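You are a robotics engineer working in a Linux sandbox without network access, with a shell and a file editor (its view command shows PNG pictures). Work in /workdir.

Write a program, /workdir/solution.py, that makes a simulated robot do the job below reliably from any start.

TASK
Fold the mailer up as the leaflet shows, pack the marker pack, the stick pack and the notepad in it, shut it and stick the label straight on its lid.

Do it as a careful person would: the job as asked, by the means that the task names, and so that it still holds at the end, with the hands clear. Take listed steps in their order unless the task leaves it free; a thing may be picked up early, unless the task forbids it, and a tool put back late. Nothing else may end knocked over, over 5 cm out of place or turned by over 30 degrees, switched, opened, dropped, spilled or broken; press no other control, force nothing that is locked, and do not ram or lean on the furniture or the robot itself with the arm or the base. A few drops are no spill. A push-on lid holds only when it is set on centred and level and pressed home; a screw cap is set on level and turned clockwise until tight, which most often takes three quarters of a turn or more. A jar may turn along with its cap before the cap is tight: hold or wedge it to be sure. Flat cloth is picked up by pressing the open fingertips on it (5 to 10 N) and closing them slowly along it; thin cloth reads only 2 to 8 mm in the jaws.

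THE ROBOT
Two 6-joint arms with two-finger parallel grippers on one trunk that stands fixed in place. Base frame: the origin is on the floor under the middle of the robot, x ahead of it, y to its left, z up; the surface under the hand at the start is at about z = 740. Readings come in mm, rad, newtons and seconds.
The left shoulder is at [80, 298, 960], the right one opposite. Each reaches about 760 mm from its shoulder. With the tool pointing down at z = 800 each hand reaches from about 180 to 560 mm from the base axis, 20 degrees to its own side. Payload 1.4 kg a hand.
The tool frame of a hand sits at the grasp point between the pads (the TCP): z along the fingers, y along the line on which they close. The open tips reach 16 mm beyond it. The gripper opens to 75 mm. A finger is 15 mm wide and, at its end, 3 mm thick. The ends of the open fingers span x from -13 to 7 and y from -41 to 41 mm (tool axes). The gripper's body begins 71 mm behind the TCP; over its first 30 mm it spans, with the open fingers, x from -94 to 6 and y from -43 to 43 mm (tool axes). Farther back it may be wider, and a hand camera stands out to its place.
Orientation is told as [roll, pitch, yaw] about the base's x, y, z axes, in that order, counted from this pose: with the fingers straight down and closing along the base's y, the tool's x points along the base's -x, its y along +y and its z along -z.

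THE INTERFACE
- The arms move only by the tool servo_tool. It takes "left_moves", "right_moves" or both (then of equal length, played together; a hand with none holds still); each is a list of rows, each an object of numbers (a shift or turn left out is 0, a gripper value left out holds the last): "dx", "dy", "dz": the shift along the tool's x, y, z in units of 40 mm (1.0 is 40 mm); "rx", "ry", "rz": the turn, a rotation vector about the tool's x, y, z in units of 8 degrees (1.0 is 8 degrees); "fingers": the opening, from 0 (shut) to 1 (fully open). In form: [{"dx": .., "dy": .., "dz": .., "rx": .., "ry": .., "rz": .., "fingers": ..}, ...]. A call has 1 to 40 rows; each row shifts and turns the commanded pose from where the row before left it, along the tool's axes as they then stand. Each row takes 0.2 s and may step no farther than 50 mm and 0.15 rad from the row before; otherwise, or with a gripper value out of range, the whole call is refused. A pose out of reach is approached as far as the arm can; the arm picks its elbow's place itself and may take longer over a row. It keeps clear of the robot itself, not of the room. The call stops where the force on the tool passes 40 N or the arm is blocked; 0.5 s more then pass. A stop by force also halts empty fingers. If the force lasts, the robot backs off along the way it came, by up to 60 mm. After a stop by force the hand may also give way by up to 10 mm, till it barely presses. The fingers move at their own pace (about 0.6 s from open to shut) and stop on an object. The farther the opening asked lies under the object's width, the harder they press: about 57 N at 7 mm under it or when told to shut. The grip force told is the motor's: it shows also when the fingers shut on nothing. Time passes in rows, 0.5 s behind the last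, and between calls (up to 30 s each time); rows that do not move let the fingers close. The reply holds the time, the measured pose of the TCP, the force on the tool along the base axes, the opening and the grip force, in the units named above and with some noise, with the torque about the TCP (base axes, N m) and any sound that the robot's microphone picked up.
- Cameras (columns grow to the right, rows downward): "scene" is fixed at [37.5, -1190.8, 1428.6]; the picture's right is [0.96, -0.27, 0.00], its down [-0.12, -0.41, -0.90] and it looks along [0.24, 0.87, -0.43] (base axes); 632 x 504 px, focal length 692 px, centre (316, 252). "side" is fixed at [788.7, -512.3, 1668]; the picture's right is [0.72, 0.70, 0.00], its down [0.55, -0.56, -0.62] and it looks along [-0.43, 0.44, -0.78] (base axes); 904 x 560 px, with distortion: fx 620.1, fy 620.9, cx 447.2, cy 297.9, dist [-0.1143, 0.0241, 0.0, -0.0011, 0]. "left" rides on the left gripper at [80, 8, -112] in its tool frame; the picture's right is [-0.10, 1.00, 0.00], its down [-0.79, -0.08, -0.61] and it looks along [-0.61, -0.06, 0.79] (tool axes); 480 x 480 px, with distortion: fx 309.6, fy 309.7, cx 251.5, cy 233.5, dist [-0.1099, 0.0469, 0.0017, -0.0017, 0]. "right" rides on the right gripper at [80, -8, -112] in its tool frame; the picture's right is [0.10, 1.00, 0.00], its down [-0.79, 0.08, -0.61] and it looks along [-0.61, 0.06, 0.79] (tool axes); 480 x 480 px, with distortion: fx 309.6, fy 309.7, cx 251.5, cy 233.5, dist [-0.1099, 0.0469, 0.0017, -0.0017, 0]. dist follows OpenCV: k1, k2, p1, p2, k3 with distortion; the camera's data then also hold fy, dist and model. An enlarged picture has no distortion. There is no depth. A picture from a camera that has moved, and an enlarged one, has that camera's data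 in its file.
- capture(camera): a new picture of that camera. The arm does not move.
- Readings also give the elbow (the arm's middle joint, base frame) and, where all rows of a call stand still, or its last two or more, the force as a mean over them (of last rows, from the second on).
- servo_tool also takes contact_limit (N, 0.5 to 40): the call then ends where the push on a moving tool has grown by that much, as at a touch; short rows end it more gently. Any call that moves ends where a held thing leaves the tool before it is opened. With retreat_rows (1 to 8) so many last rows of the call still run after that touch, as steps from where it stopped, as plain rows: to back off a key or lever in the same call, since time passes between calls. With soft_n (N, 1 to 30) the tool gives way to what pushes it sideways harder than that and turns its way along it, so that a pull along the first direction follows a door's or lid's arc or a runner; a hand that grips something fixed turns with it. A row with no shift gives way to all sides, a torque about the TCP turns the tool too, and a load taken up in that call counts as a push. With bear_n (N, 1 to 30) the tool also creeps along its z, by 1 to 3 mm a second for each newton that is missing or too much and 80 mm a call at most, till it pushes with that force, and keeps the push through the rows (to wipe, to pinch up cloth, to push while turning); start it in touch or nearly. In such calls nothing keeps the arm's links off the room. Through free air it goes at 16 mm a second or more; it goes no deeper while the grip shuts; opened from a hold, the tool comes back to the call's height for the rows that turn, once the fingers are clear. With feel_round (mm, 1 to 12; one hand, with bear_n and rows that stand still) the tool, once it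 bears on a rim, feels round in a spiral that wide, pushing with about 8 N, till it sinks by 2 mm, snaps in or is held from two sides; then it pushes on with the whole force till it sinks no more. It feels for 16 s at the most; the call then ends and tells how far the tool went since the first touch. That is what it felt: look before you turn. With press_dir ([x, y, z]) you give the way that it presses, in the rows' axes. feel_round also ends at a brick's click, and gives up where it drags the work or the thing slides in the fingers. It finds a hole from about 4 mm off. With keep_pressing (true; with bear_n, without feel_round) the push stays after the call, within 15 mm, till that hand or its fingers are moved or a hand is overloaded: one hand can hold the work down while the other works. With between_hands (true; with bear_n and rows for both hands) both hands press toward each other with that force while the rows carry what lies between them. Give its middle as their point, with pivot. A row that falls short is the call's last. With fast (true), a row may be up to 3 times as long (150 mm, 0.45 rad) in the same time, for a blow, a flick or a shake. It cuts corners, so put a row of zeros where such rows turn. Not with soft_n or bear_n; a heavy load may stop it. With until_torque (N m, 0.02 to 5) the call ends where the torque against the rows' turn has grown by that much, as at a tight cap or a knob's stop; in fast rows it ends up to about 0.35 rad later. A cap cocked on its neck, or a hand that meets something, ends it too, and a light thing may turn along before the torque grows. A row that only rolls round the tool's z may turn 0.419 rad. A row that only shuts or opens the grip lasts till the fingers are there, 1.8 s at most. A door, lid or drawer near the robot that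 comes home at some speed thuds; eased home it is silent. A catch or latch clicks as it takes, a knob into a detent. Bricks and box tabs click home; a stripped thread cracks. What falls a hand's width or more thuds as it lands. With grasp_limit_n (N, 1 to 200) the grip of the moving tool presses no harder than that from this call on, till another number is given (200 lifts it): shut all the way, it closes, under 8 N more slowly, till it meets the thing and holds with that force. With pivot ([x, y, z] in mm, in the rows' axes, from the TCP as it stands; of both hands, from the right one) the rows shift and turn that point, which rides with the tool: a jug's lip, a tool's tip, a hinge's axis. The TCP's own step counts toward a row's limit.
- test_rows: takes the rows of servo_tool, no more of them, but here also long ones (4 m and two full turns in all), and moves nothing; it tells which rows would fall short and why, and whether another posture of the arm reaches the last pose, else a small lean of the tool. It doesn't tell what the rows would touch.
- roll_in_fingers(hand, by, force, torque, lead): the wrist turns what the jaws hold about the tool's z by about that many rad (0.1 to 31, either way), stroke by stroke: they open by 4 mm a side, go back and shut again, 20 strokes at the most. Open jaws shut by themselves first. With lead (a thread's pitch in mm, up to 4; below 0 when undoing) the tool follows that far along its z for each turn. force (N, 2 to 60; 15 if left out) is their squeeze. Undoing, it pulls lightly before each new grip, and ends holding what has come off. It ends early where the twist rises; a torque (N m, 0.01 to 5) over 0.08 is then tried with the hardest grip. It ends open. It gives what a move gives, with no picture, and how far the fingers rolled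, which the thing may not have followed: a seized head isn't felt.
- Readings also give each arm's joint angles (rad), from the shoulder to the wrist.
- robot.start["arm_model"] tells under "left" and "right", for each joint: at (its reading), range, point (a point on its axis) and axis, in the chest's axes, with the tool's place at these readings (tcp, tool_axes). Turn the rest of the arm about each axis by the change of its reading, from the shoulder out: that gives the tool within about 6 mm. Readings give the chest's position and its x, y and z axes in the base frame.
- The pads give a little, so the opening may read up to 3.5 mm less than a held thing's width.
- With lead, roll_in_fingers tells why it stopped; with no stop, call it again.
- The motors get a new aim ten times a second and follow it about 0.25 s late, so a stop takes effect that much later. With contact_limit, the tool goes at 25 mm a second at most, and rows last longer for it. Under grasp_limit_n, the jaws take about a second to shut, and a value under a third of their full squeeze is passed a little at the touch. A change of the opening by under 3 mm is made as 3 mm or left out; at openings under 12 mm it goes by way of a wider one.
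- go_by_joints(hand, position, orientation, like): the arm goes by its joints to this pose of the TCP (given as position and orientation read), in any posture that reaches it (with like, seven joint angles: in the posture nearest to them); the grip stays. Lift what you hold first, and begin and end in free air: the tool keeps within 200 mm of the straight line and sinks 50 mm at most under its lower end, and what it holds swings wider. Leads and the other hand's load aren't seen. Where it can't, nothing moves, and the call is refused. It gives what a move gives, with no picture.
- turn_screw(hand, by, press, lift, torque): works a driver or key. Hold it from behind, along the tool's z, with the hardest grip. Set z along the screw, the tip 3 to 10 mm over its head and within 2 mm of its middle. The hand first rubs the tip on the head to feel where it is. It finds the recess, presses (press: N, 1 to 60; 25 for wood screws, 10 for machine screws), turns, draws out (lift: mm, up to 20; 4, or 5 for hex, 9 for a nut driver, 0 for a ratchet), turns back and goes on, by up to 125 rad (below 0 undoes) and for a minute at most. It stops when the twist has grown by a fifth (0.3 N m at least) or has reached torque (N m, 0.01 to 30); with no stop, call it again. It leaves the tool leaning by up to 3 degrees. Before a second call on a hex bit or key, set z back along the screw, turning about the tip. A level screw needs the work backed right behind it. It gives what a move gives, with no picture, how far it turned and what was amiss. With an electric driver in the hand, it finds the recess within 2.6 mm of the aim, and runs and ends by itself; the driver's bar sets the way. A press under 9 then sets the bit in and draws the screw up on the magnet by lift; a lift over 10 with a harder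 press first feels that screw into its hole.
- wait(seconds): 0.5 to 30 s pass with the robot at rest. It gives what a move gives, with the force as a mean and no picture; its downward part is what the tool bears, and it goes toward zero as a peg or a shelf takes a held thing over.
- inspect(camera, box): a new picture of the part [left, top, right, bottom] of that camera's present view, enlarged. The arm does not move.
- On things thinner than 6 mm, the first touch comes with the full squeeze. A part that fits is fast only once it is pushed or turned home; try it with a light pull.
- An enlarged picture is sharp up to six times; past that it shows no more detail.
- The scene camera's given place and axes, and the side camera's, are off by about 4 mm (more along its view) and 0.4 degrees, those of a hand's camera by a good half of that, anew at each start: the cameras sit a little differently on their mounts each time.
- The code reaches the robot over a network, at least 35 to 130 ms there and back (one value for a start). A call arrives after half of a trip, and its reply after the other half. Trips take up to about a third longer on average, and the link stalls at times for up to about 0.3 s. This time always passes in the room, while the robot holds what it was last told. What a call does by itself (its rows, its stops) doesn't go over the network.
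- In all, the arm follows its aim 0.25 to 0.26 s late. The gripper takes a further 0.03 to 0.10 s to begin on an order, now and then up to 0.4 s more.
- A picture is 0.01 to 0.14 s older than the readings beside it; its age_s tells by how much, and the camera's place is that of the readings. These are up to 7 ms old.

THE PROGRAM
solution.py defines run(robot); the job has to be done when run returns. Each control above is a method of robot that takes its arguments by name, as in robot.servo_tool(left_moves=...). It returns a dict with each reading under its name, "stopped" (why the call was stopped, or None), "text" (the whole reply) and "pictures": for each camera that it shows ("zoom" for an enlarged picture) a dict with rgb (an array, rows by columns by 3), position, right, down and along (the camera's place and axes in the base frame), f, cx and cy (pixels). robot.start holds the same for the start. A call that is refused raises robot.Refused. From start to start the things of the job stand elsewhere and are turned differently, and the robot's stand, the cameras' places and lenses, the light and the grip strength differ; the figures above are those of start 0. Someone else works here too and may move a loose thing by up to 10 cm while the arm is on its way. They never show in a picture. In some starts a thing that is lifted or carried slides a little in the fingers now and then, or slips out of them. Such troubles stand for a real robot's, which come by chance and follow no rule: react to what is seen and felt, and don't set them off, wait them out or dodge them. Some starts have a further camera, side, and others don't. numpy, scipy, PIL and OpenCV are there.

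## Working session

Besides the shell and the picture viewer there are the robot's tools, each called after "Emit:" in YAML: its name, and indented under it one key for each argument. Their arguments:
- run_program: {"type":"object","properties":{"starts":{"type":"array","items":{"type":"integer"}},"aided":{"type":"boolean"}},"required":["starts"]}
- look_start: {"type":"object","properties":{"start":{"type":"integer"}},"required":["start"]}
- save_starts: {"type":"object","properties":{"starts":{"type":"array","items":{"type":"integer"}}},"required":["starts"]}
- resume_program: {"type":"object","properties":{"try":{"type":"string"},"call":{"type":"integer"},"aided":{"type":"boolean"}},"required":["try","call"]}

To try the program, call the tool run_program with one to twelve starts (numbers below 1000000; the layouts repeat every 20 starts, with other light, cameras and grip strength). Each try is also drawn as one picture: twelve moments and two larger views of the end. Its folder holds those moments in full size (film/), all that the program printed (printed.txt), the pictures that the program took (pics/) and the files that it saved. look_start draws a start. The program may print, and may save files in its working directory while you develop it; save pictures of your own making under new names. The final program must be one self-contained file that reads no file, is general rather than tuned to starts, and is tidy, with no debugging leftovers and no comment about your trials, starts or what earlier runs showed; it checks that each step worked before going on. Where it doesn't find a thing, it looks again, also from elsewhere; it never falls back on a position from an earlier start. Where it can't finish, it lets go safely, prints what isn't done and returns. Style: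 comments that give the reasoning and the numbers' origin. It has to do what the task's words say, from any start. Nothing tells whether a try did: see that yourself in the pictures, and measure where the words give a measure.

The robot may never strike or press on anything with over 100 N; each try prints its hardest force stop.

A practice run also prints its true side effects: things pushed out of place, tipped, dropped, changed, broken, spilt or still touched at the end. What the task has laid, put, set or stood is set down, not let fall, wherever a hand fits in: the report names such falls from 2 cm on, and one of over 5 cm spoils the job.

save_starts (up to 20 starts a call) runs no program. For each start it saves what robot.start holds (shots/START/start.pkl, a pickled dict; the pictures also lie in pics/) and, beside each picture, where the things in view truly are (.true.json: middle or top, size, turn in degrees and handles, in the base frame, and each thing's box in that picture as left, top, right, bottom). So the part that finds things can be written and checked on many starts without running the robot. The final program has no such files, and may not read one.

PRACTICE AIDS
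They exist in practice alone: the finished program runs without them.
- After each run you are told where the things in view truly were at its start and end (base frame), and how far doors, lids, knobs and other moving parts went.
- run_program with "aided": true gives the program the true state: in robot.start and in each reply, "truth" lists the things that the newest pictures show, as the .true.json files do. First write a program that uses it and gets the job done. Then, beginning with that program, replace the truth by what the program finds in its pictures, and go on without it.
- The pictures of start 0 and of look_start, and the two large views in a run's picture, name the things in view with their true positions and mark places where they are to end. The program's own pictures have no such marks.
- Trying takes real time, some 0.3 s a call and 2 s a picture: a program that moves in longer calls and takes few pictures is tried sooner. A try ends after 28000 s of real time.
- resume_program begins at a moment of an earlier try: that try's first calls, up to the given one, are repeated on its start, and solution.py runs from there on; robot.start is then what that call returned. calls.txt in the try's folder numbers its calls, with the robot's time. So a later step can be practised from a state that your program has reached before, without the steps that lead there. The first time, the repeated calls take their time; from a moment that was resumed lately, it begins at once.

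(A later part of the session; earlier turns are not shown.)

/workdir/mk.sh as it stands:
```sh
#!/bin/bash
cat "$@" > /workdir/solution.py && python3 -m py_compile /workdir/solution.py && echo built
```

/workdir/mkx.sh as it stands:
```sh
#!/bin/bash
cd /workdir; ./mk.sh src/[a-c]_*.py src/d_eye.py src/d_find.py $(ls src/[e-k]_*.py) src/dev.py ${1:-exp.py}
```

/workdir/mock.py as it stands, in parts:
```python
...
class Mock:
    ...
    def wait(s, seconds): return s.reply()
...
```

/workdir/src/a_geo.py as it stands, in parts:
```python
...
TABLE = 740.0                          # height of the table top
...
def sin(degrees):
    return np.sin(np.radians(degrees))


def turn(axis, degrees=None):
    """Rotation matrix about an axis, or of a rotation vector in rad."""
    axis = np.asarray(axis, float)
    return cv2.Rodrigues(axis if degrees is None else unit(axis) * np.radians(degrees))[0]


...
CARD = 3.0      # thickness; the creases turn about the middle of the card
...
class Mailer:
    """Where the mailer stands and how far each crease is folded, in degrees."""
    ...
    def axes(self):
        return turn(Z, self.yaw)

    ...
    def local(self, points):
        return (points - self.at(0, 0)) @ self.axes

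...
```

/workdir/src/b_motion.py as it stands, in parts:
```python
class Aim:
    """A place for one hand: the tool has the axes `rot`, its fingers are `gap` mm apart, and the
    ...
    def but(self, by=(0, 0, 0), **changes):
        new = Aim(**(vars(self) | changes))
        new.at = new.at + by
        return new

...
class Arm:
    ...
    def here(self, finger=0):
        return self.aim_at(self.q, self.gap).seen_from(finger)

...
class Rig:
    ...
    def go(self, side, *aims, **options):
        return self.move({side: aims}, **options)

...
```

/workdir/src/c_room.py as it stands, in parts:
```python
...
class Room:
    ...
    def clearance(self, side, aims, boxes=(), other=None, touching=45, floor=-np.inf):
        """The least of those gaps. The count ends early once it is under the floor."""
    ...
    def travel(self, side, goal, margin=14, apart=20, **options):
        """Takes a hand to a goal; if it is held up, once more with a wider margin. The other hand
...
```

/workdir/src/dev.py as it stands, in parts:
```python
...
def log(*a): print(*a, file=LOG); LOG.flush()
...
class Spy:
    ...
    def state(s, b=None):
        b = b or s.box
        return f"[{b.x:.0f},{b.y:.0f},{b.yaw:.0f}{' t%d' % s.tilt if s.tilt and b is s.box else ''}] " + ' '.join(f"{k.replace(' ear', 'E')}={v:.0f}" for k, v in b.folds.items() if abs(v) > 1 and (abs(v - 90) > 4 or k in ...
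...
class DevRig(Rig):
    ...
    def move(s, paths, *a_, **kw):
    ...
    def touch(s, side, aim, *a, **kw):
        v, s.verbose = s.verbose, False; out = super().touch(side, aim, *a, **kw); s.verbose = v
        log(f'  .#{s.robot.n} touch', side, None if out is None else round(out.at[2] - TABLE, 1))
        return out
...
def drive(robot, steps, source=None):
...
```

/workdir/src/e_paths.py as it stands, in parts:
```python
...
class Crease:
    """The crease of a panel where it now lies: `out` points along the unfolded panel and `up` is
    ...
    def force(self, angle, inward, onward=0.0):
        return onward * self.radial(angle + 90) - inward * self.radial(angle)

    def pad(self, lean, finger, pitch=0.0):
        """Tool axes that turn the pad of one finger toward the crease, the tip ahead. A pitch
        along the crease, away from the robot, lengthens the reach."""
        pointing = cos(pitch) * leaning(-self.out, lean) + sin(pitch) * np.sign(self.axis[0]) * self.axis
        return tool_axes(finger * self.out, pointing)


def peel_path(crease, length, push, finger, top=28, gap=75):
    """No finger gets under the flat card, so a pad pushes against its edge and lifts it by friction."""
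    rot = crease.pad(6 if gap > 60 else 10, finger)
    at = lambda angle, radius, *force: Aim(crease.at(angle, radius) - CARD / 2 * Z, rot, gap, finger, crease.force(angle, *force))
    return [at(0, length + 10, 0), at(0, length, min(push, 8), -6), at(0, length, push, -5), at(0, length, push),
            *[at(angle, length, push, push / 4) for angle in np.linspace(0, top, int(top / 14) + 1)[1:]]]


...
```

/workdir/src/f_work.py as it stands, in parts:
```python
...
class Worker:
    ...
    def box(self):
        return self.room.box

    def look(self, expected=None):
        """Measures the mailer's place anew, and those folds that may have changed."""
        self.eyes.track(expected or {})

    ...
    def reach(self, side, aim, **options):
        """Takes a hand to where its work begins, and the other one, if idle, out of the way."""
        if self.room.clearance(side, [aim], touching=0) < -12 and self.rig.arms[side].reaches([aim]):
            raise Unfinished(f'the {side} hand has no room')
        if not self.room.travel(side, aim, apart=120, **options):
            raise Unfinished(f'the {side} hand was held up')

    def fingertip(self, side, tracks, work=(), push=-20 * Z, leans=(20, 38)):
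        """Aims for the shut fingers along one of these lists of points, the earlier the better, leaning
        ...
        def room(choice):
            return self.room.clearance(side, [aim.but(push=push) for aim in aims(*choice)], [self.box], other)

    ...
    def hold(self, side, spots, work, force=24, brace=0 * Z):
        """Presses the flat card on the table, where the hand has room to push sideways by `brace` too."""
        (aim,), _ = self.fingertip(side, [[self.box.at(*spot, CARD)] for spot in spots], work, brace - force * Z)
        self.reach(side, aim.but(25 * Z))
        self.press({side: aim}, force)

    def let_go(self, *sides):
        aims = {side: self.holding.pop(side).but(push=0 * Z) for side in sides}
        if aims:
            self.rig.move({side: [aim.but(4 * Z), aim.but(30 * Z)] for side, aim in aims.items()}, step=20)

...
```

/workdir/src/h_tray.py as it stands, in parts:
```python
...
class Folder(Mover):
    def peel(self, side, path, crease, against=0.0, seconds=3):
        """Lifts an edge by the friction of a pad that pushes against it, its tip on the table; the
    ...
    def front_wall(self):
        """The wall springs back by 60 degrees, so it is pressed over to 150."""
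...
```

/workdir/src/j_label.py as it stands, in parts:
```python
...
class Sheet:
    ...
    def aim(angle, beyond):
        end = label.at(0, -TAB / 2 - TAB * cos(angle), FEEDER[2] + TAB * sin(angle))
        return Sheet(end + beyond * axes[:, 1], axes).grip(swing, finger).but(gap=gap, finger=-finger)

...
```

```bash
cd /workdir
cat > exp.py <<'E'
def probe(rig, room, eyes):
    F = Folder(rig, room, eyes); spy = rig.robot; rig.verbose = False
    F.look()
    def path_of(box, push, lean, x, top, gap=36):
        crease = Crease(box, 'front', x); rot = crease.pad(lean, -1)
        at = lambda angle, radius, *force: Aim(crease.at(angle, radius) - CARD / 2 * Z, rot, gap, -1, crease.force(angle, *force))
        return crease, [at(0, 72, 0), at(0, 62, min(push, 8), -4), at(0, 62, push, -4), at(0, 62, push), at(top / 2, 62, push, 2), at(top, 62, push, 4)]
    ear = lambda box: peel_path(Crease(box, 'front ear-', -91), 60, 6, 1)
    log('room ear', room.clearance('left', ear(F.box)), 'wall', room.clearance('left', path_of(F.box, 11, 12, -117, 28)[1]))
    work = ear(F.box) + path_of(F.box, 11, 12, -117, 28)[1]
    for sp in ((-80, 25), (-60, 25), (-40, 25), (-60, 0)): log(sp, F.fingertip('right', [[F.box.at(*sp, CARD)]], work, -26 * Z - 7 * F.box.axes[:, 1])[1])
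    F.hold('right', [(-60, 25), (-40, 25)], work, 26, 7 * -F.box.axes[:, 1])
    F.peel('left', ear(F.box), Crease(F.box, 'front ear-', -91))
    log('ear', spy.state())
    for push, lean, x, top in [(p, l, x, 12) for p, l, x in [(10, 12, -117), (7, 12, -117), (7, 20, -117), (10, 20, -117), (10, 12, -112), (10, 12, -122), (5, 20, -117), (10, 5, -117), (10, 12, -108), (7, 20, -112), (10, 12, -117)]] + [(9, 15, -117, 28)]:
        room.box = Mailer(spy.box.x, spy.box.y, spy.box.yaw, spy.box.folds)
        crease, path = path_of(F.box, push, lean, x, top); side, holder = 'left', 'right'; arm = rig.arms[side]
        try: F.reach(side, path[0].but(20 * Z))
        except Unfinished as e: log('skip', push, lean, e); continue
        floor = rig.touch(side, path[0].but(5 * Z), force=7) or path[0].but(-6 * Z)
        path = [aim.but(floor.at - path[0].at) for aim in path]; held = F.holding[holder]
        b = held.but(push=held.push + push * .6 * crease.out)
        def st(): p = spy.box.local(arm.here(-1).at); return f"r{np.hypot(p[1] + 64.5, p[2] - floor.at[2] + TABLE):.0f} a{spy.box.folds['front']:.1f} e{spy.box.folds['front ear-']:.0f}"
        rig.go(side, path[1], step=8); out = []
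        rig.move({side: path[2], holder: b}, step=10); out.append(st())
        rig.go(side, *path[3:], step=10); out.append(st())
        rig.wait(1 + 2 * (top > 20)); out.append(st())
        clear = path[-1].but(12 * crease.out, push=0 * Z)
        rig.move({side: [clear, clear.but(15 * Z)], holder: held}, step=20)
        log('P', push, lean, x, ' | '.join(out), spy.state())
    F.let_go('right'); F.look({'front': 10, 'front ear-': 12}); rig.verbose = True
    F.front_wall()
def run(robot):
    drive(robot, [probe], '096_start37/cp_lay')
E
./mkx.sh
```

```text
built
```

Emit:
resume_program:
  try: "096_start37"
  call: 244
  aided: true

```text
start 37: the program ran to its end; ended at 615 s after 180 calls; force stops 0; side effects: none; picture: runs/099_start37/film.png
truly, at the start (base frame, mm): mailer middle [371.0, 85.0, 741.0], turned -163.0 degrees; marker pack middle [402.0, 383.0, 750.0], turned 83.0 degrees; mailer inside top [372.0, 81.0, 743.0], turned -163.0 degrees; stick pack middle [519.0, 501.0, 750.0], turned -72.0 degrees; notepad middle [234.0, 285.0, 749.0], turned 57.0 degrees; label middle [289.0, -285.0, 815.0], turned -99.0 degrees; label feeder middle [329.0, -292.0, 777.0], turned -99.0 degrees; mailer front wall middle [343.0, 177.0, 741.0], turned to 0.0 degrees (shut 90.0, open 0.0); mailer right front ear middle [220.0, 139.0, 741.0], turned to -0.0 degrees (shut 90.0, open 0.0); mailer left front ear middle [466.0, 214.0, 741.0], turned to -0.0 degrees (shut 90.0, open 0.0); mailer tuck flap middle [454.0, -185.0, 741.0], turned to -0.0 degrees (shut 90.0, open 0.0); mailer right lid wing middle [316.0, -133.0, 741.0], turned to 0.0 degrees (shut 90.0, open 0.0); mailer right outer wall middle [241.0, 45.0, 741.0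], turned to -0.0 degrees (shut 90.0, open 0.0); mailer lid middle [427.0, -98.0, 741.0], turned to 0.0 degrees (shut 90.0, open 0.0); mailer left outer wall middle [501.0, 125.0, 741.0], turned to 0.0 degrees (shut 90.0, open 0.0); mailer left wall top middle [535.0, 135.0, 741.0], turned to 0.0 degrees (shut 90.0, open 0.0)
truly, at the end (base frame, mm): mailer middle [407.0, 49.0, 741.0], turned -92.0 degrees; marker pack middle [409.0, 431.0, 750.0], turned 91.0 degrees; mailer inside top [411.0, 49.0, 743.0], turned -92.0 degrees; stick pack middle [519.0, 501.0, 750.0], turned -72.0 degrees; notepad middle [311.0, 412.0, 749.0], turned 60.0 degrees; label middle [289.0, -285.0, 815.0], turned -99.0 degrees; mailer right front ear middle [333.0, -77.0, 772.0], turned to -1.2 degrees (shut 90.0, open 0.0); mailer right wall top middle [401.0, -123.0, 742.0], turned to 0.7 degrees (shut 90.0, open 0.0); mailer right outer wall middle [402.0, -87.0, 742.0], turned to 0.0 degrees (shut 90.0, open 0.0); mailer right inner wall middle [400.0, -158.0, 742.0], turned to 0.0 degrees (shut 90.0, open 0.0); mailer front wall middle [338.0, 51.0, 773.0], turned to 80.7 degrees (shut 90.0, open 0.0); label feeder middle [329.0, -292.0, 777.0], turned -99.0 degrees; mailer left front ear middle [343.0, 180.0, 772.0], turned to 1.0 degrees (shut 90.0, open 0.0); mailer left inner wall middle [414.0, 256.0, 742.0], turned to -0.0 degrees (shut 90.0, open 0.0); mailer left wall top middle [412.0, 221.0, 742.0], turned to 1.1 degrees (shut 90.0, open 0.0); mailer left outer wall middle [411.0, 185.0, 741.0], turned to -0.0 degrees (shut 90.0, open 0.0)
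truly, parts that move: mailer front wall turns from 90 (shut) to 0 (open) degrees: 0 at the start, 0 to 137.7 on the way, 80.7 at the end; mailer right front ear turns from 90 (shut) to 0 (open) degrees: -0 at the start, -5.7 to -0 on the way, -1.2 at the end; mailer left front ear turns from 90 (shut) to 0 (open) degrees: -0 at the start, -5.5 to 28.4 on the way, 1 at the end; mailer tuck flap turns from 90 (shut) to 0 (open) degrees: -0 at the start, -0 to -0 on the way, -0 at the end; mailer right lid wing turns from 90 (shut) to 0 (open) degrees: 0 at the start, 0 to 0.5 on the way, 0.5 at the end; mailer right outer wall turns from 90 (shut) to 0 (open) degrees: -0 at the start, -0 to 0.6 on the way, 0 at the end; mailer lid turns from 90 (shut) to 0 (open) degrees: 0 at the start, 0 to 0 on the way, -0 at the end; mailer left outer wall turns from 90 (shut) to 0 (open) degrees: 0 at the start, -2.6 to 0.1 on the way, -0 at the end
```

```bash
cd /workdir && grep -vE 'travel|press|touch|stroke|let_go' runs/099_start37/log.txt | cut -c1-190 | head -40
```

```text
 #252 look4 [380,46,-90] e(2,0)-0.1 sh0.82 
room ear 36.30301531596501 wall 34.33591277116159
(-80, 25) 13.345323095987318
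(-60, 25) 18.50121261561204
(-40, 25) 24.456829747675656
(-60, 0) 15.11711643724815
ear [379,49,-90] frontE-=11
P 10 12 -117 r56 a-0.0 e8 | r56 a11.1 e16 | r56 a11.5 e17 [379,49,-90] frontE-=12
P 7 12 -117 r57 a-0.0 e9 | r57 a11.3 e20 | r57 a11.6 e20 [379,49,-90] frontE-=12
skip 7 20 the left hand has no room
skip 10 20 the left hand has no room
P 10 12 -112 r57 a-0.0 e10 | r57 a11.6 e12 | r57 a11.7 e13 [379,49,-90] frontE-=13
P 10 12 -122 r56 a-0.0 e8 | r56 a10.9 e19 | r56 a11.0 e20 [379,49,-90] frontE-=12
skip 5 20 the left hand has no room
P 10 5 -117 r57 a0.0 e2 | r57 a10.3 e14 | r57 a10.6 e14 [380,49,-90] frontE-=10
P 10 12 -108 r60 a0.0 e10 | r40 a0.0 e10 | r34 a0.0 e10 [380,49,-91] frontE-=10
P 7 20 -112 r59 a-0.0 e9 | r45 a0.6 e10 | r44 a0.6 e10 [381,48,-91] frontE-=10
P 10 12 -117 r57 a0.4 e10 | r57 a12.4 e14 | r57 a12.6 e15 [381,48,-91] frontE-=10
P 9 15 -117 r57 a-0.0 e2 | r44 a0.6 e11 | r44 a0.6 e11 [381,48,-91] frontE-=11
 #368 look4 [381,48,-91] e(3,-1)+0.0 sh0.76 front=1+2 frontE-=11-2
 #386 look4 [402,49,-90] e(4,0)+0.2 sh0.88 
  .#398 peel l(-21,-125,-1) e(-1,3,0) F(-2,-10,6) o38    > 
  .#399 peel l(-22,-122,0) e(-2,6,0) F(4,-14,6) o36 r(31,20,-7) e(6,-5,-8) F(2,6,28) o0    > at=(403,49,-90,0) front=0
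  .#400 peel l(-24,-112,30) e(-4,9,1) F(-1,-12,-2) o36 r(31,21,-6) e(6,-4,-8) F(4,6,29) o0    > at=(406,49,-91,0) front=27 frontE-=10
  .#402 peel l(-22,-145,16) e(-2,5,-1) F(-1,0,2) o35 r(31,25,-5) e(6,0,-7) F(1,2,31) o0    > front=11
 #407 look3 [406,49,-91] e(6,1)-0.3 sh0.85 front=11-1
  .#409 attempt l(-84,-55,41) e(-4,-22,0) F(-2,-10,4) o44 r(28,19,-7) e(6,-2,-9) F(2,6,30) o0    > front=101
  .#410 attempt l(-85,-54,38) e(-5,-29,-2) F(-1,-11,7) o44    > front=103
  .#411 attempt l(-86,-52,31) e(-6,-31,-4) F(0,-12,9) o44    > front=107 frontE-=9 outer-=-1 top-=1
  .#412 attempt l(-86,-49,25) e(-6,-31,-5) F(1,-12,17) o45    > at=(406,49,-91,1) front=116 backE+=1 outer+=1 outer-=-3 top-=2
  .#414 attempt l(-81,-85,97) e(-1,1,0) F(1,0,-3) o44 r(29,21,-6) e(6,0,-7) F(2,0,31) o0    > at=(407,49,-92,0) front=81 frontE+=-1 outer+=0 frontE-=1 outer-=0 top-=1
 #424 look4 [407,49,-92] e(4,0)+0.1 sh0.86 front=81+3 frontE-=1-1 frontE+=-1-1
== x done, call 424, 342s real, cpu 22, clock 615
```

```bash
cd /workdir
cat > exp.py <<'E'
def probe(rig, room, eyes):
    F = Folder(rig, room, eyes); spy = rig.robot; rig.verbose = False
    F.look()
    def path_of(box, push, lean, x, pitch, yaw, gap=36):
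        crease = Crease(box, 'front', x); rot = turn(Z, yaw) @ crease.pad(lean, -1, pitch)
        at = lambda angle, radius, *force: Aim(crease.at(angle, radius) - CARD / 2 * Z, rot, gap, -1, crease.force(angle, *force))
        return crease, [at(0, 74, 0), at(0, 64, min(push, 8), -5), at(0, 64, push, -4), *[at(a, 64, push, a * .3) for a in (0, 3, 6, 8, 10, 12)]]
    F.hold('right', [(10, 25)], path_of(F.box, 15, 10, -32, 0, 0)[1], 30, 9 * -F.box.axes[:, 1])
    for push, lean, x, pitch, yaw in [(11, 10, -32, 0, 0), (11, 10, -32, 4, 0), (11, 10, -32, -4, 0), (11, 10, -32, 0, 5), (11, 10, -32, 0, -5), (15, 10, -32, 0, 0), (8, 10, -32, 0, 0), (11, 10, -32, 8, 0), (11, 10, -32, -8, 0)] * 2:
        room.box = Mailer(spy.box.x, spy.box.y, spy.box.yaw)
        crease, path = path_of(F.box, push, lean, x, pitch, yaw); side, holder = 'left', 'right'; arm = rig.arms[side]
        if not room.travel(side, path[0].but(20 * Z), apart=0): log('skip'); continue
        floor = rig.touch(side, path[0].but(5 * Z), force=7) or path[0].but(-6 * Z)
        path = [aim.but(floor.at - path[0].at) for aim in path]; held = F.holding[holder]
        b = held.but(push=held.push + push * .6 * crease.out)
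        def st(): p = spy.box.local(arm.here(-1).at); return f"{p[0]:.0f},{np.hypot(p[1] + 64.5, p[2] - floor.at[2] + TABLE):.0f},{p[2] - floor.at[2] + TABLE - 64 * sin(spy.box.folds['front']):.1f}a{spy.box.folds['front']:.0f}"
        rig.go(side, path[1], step=8); out = []
        rig.move({side: path[2], holder: b}, step=10); out.append(st())
        for aim in path[4:]:
            rig.go(side, aim, step=10); out.append(st())
            if spy.box.folds['front'] < 1.5: break
        clear = aim.but(12 * crease.out, push=0 * Z)
        rig.move({side: [clear, clear.but(15 * Z)], holder: held}, step=20)
        log('P', push, pitch, yaw, f'fl{floor.at[2] - TABLE:.1f}', ' '.join(out), f"rest {spy.box.folds['front']:.1f}", f'{spy.box.yaw:.0f}')
def run(robot):
    drive(robot, [probe], '096_start37/cp_lay')
E
./mkx.sh
```

```text
built
```

Emit:
resume_program:
  try: "096_start37"
  call: 244
  aided: true

```text
start 37: the program ran to its end; ended at 567 s after 234 calls; force stops 0; side effects: wj mailer is still touched; picture: runs/100_start37/film.png
truly, at the start (base frame, mm): mailer middle [371.0, 85.0, 741.0], turned -163.0 degrees; marker pack middle [402.0, 383.0, 750.0], turned 83.0 degrees; mailer inside top [372.0, 81.0, 743.0], turned -163.0 degrees; stick pack middle [519.0, 501.0, 750.0], turned -72.0 degrees; notepad middle [234.0, 285.0, 749.0], turned 57.0 degrees; label middle [289.0, -285.0, 815.0], turned -99.0 degrees; label feeder middle [329.0, -292.0, 777.0], turned -99.0 degrees; mailer front wall middle [343.0, 177.0, 741.0], turned to 0.0 degrees (shut 90.0, open 0.0); mailer right front ear middle [220.0, 139.0, 741.0], turned to -0.0 degrees (shut 90.0, open 0.0); mailer left front ear middle [466.0, 214.0,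 741.0], turned to -0.0 degrees (shut 90.0, open 0.0); mailer tuck flap middle [454.0, -185.0, 741.0], turned to -0.0 degrees (shut 90.0, open 0.0); mailer right lid wing middle [316.0, -133.0, 741.0], turned to 0.0 degrees (shut 90.0, open 0.0); mailer right outer wall middle [241.0, 45.0, 741.0], turned to -0.0 degrees (shut 90.0, open 0.0); mailer lid middle [427.0, -98.0, 741.0], turned to 0.0 degrees (shut 90.0, open 0.0); mailer left outer wall middle [501.0, 125.0, 741.0], turned to 0.0 degrees (shut 90.0, open 0.0); mailer left wall top middle [535.0, 135.0, 741.0], turned to 0.0 degrees (shut 90.0, open 0.0)
truly, at the end (base frame, mm): mailer middle [384.0, 47.0, 741.0], turned -92.0 degrees; marker pack middle [409.0, 431.0, 750.0], turned 91.0 degrees; mailer inside top [388.0, 47.0, 743.0], turned -92.0 degrees; stick pack middle [519.0, 501.0, 750.0], turned -72.0 degrees; notepad middle [311.0, 412.0, 749.0], turned 60.0 degrees; label middle [289.0, -285.0, 815.0], turned -99.0 degrees; mailer front wall middle [288.0, 51.0, 741.0], turned to 0.0 degrees (shut 90.0, open 0.0); mailer back wall middle [480.0, 44.0, 741.0], turned to 0.0 degrees (shut 90.0, open 0.0); mailer left front ear middle [294.0, 180.0, 742.0], turned to 0.0 degrees (shut 90.0, open 0.0); mailer right outer wall middle [379.0, -88.0, 742.0], turned to 0.0 degrees (shut 90.0, open 0.0); mailer right back ear middle [474.0, -85.0, 742.0], turned to 0.0 degrees (shut 90.0, open 0.0); mailer right wall top middle [377.0, -124.0, 742.0], turned to 0.1 degrees (shut 90.0, open 0.0); mailer right front ear middle [284.0, -78.0, 742.0], turned to 0.0 degrees (shut 90.0, open 0.0); mailer left outer wall middle [389.0, 183.0, 742.0], turned to 0.0 degrees (shut 90.0, open 0.0); mailer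 left back ear middle [484.0, 172.0, 742.0], turned to 0.0 degrees (shut 90.0, open 0.0); mailer lid middle [575.0, 40.0, 741.0], turned to -0.0 degrees (shut 90.0, open 0.0)
truly, parts that move: mailer front wall turns from 90 (shut) to 0 (open) degrees: 0 at the start, 0 to 12.7 on the way, 0 at the end; mailer right front ear turns from 90 (shut) to 0 (open) degrees: -0 at the start, -0 to -0 on the way, 0 at the end; mailer left front ear turns from 90 (shut) to 0 (open) degrees: -0 at the start, -0 to 0.1 on the way, 0 at the end; mailer tuck flap turns from 90 (shut) to 0 (open) degrees: -0 at the start, -0 to -0 on the way, -0 at the end; mailer right lid wing turns from 90 (shut) to 0 (open) degrees: 0 at the start, 0 to 0 on the way, 0 at the end; mailer right outer wall turns from 90 (shut) to 0 (open) degrees: -0 at the start, -0 to 0.1 on the way, 0 at the end; mailer lid turns from 90 (shut) to 0 (open) degrees: 0 at the start, 0 to 0 on the way, -0 at the end; mailer left outer wall turns from 90 (shut) to 0 (open) degrees: 0 at the start, 0 to 0.1 on the way, 0 at the end
```

```bash
cd /workdir; grep -E '^P|skip|CRASH|Error|STOP' runs/100_start37/log.txt | cut -c1-200
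```

```text
P 11 0 0 fl-0.8 -33,60,0.1a0 -32,60,1.1a1 rest 1.2 -90
P 11 4 0 fl-0.3 -29,60,-0.7a1 -29,60,0.2a4 -29,60,0.3a7 -29,60,0.1a8 -29,60,0.2a10 -30,60,0.4a12 rest 0.0 -90
P 11 -4 0 fl-0.1 -30,60,0.1a-0 -30,59,1.1a4 -30,59,1.3a7 -29,52,12.6a-0 rest 0.0 -91
P 11 0 5 fl-0.5 -31,60,-0.2a-0 -31,59,0.7a2 -31,60,1.0a6 -31,60,0.9a8 -31,60,0.9a10 -31,60,1.0a11 rest 0.0 -91
P 11 0 -5 fl-0.8 -29,60,0.1a0 -29,60,1.0a2 -29,61,1.4a5 -29,61,1.5a7 -29,61,2.0a9 -23,36,21.8a-0 rest 0.0 -91
P 15 0 0 fl-0.5 -30,59,0.4a0 -30,59,1.5a3 -30,59,1.4a6 -30,59,1.6a8 -31,59,1.6a10 -31,59,1.5a12 rest 0.0 -91
P 8 0 0 fl-1.0 -32,60,0.4a-0 -32,60,1.3a3 -32,60,1.3a6 -32,60,1.3a8 -32,60,1.7a10 -28,41,20.6a0 rest 0.1 -91
P 11 8 0 fl0.5 -32,59,0.5a0 -27,35,11.6a-0 rest 0.0 -91
P 11 -8 0 fl0.1 -32,59,1.0a-0 -32,59,2.1a3 -32,59,2.0a6 -24,36,19.8a0 rest 0.0 -91
P 11 0 0 fl-0.7 -32,59,0.5a0 -32,59,1.5a3 -32,59,1.4a7 -32,59,1.9a8 -32,59,1.7a11 -32,60,1.7a12 rest 0.1 -91
P 11 4 0 fl-0.1 -32,60,0.4a0 -32,60,1.2a4 -32,60,1.5a6 -28,37,16.8a0 rest 0.1 -91
P 11 -4 0 fl-0.4 -30,60,0.5a0 -30,60,1.3a4 -30,60,1.2a6 -29,60,1.3a7 -30,60,1.7a9 -27,60,1.6a12 rest 0.1 -92
P 11 0 5 fl-0.8 -33,60,0.6a0 -33,60,1.1a4 -33,60,1.3a7 -33,60,1.7a8 -33,60,1.6a10 -33,60,1.2a13 rest 0.0 -92
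P 11 0 -5 fl-0.7 -30,61,0.3a-0 -29,61,1.2a3 -30,61,1.3a6 -30,61,1.1a8 -24,39,20.9a0 rest 0.0 -92
P 15 0 0 fl-0.5 -30,59,1.3a-0 -29,59,1.8a4 -29,59,1.9a6 -30,58,2.1a8 -30,59,1.9a10 -30,59,2.1a12 rest 0.1 -92
P 8 0 0 fl-0.9 -30,61,0.5a0 -30,60,1.4a3 -30,60,1.6a7 -30,60,1.5a8 -30,61,1.9a10 -28,43,21.3a0 rest 0.0 -92
P 11 8 0 fl0.4 -35,60,2.2a0 -27,31,14.5a-0 rest 0.0 -92
P 11 -8 0 fl0.2 -24,32,9.2a0 -19,30,16.4a0 rest 0.0 -92
```

```bash
cd /workdir && wc -l src/*.py && cat mk.sh mkx.sh lg.sh
```

```text
   323 src/a_geo.py
   232 src/b_motion.py
   132 src/c_room.py
   256 src/d_eye.py
   395 src/d_find.py
   129 src/dev.py
   176 src/e_paths.py
   242 src/f_work.py
   161 src/g_pack.py
   218 src/h_tray.py
   129 src/i_lid.py
   186 src/j_label.py
    44 src/k_main.py
  2623 total
#!/bin/bash
cat "$@" > /workdir/solution.py && python3 -m py_compile /workdir/solution.py && echo built
#!/bin/bash
cd /workdir; ./mk.sh src/[a-c]_*.py src/d_eye.py src/d_find.py $(ls src/[e-k]_*.py) src/dev.py ${1:-exp.py}
#!/bin/bash
# lg.sh RUN START [from-regex] [to-regex]; collapses repeats. env W width, T lines
cd /workdir; d=runs/$(printf %03d $((10#$1)))_start$2
python3 - "$d" "${3:-.}" "${4:-NEVER}" <<'P' | cut -c1-${W:-170} | head -${T:-45}
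import sys,re
L=open(sys.argv[1]+'/log.txt').read().split('\n'); on=False; seen={}
for l in L:
    on=on or re.search(sys.argv[2],l)
    if not on or l.startswith("  .") and not __import__("os").environ.get("V"): continue
    if l.startswith('=='): seen={}
    if l.startswith('  #') and ('SHORT' in l or 'STOP' in l or not VERB if (VERB:=bool(__import__('os').environ.get('V'))) or 1 else 0):
        k=re.sub(r'[-\d.]+','',l)[:24]; seen[k]=seen.get(k,0)+1
        if seen[k]>2 and not VERB: continue
    print(l.replace('the arm ','').replace('; the commanded pose is no','').replace('stopped in ','').replace('<attempt<achieve',''))
    if re.search(sys.argv[3],l): break
P
```

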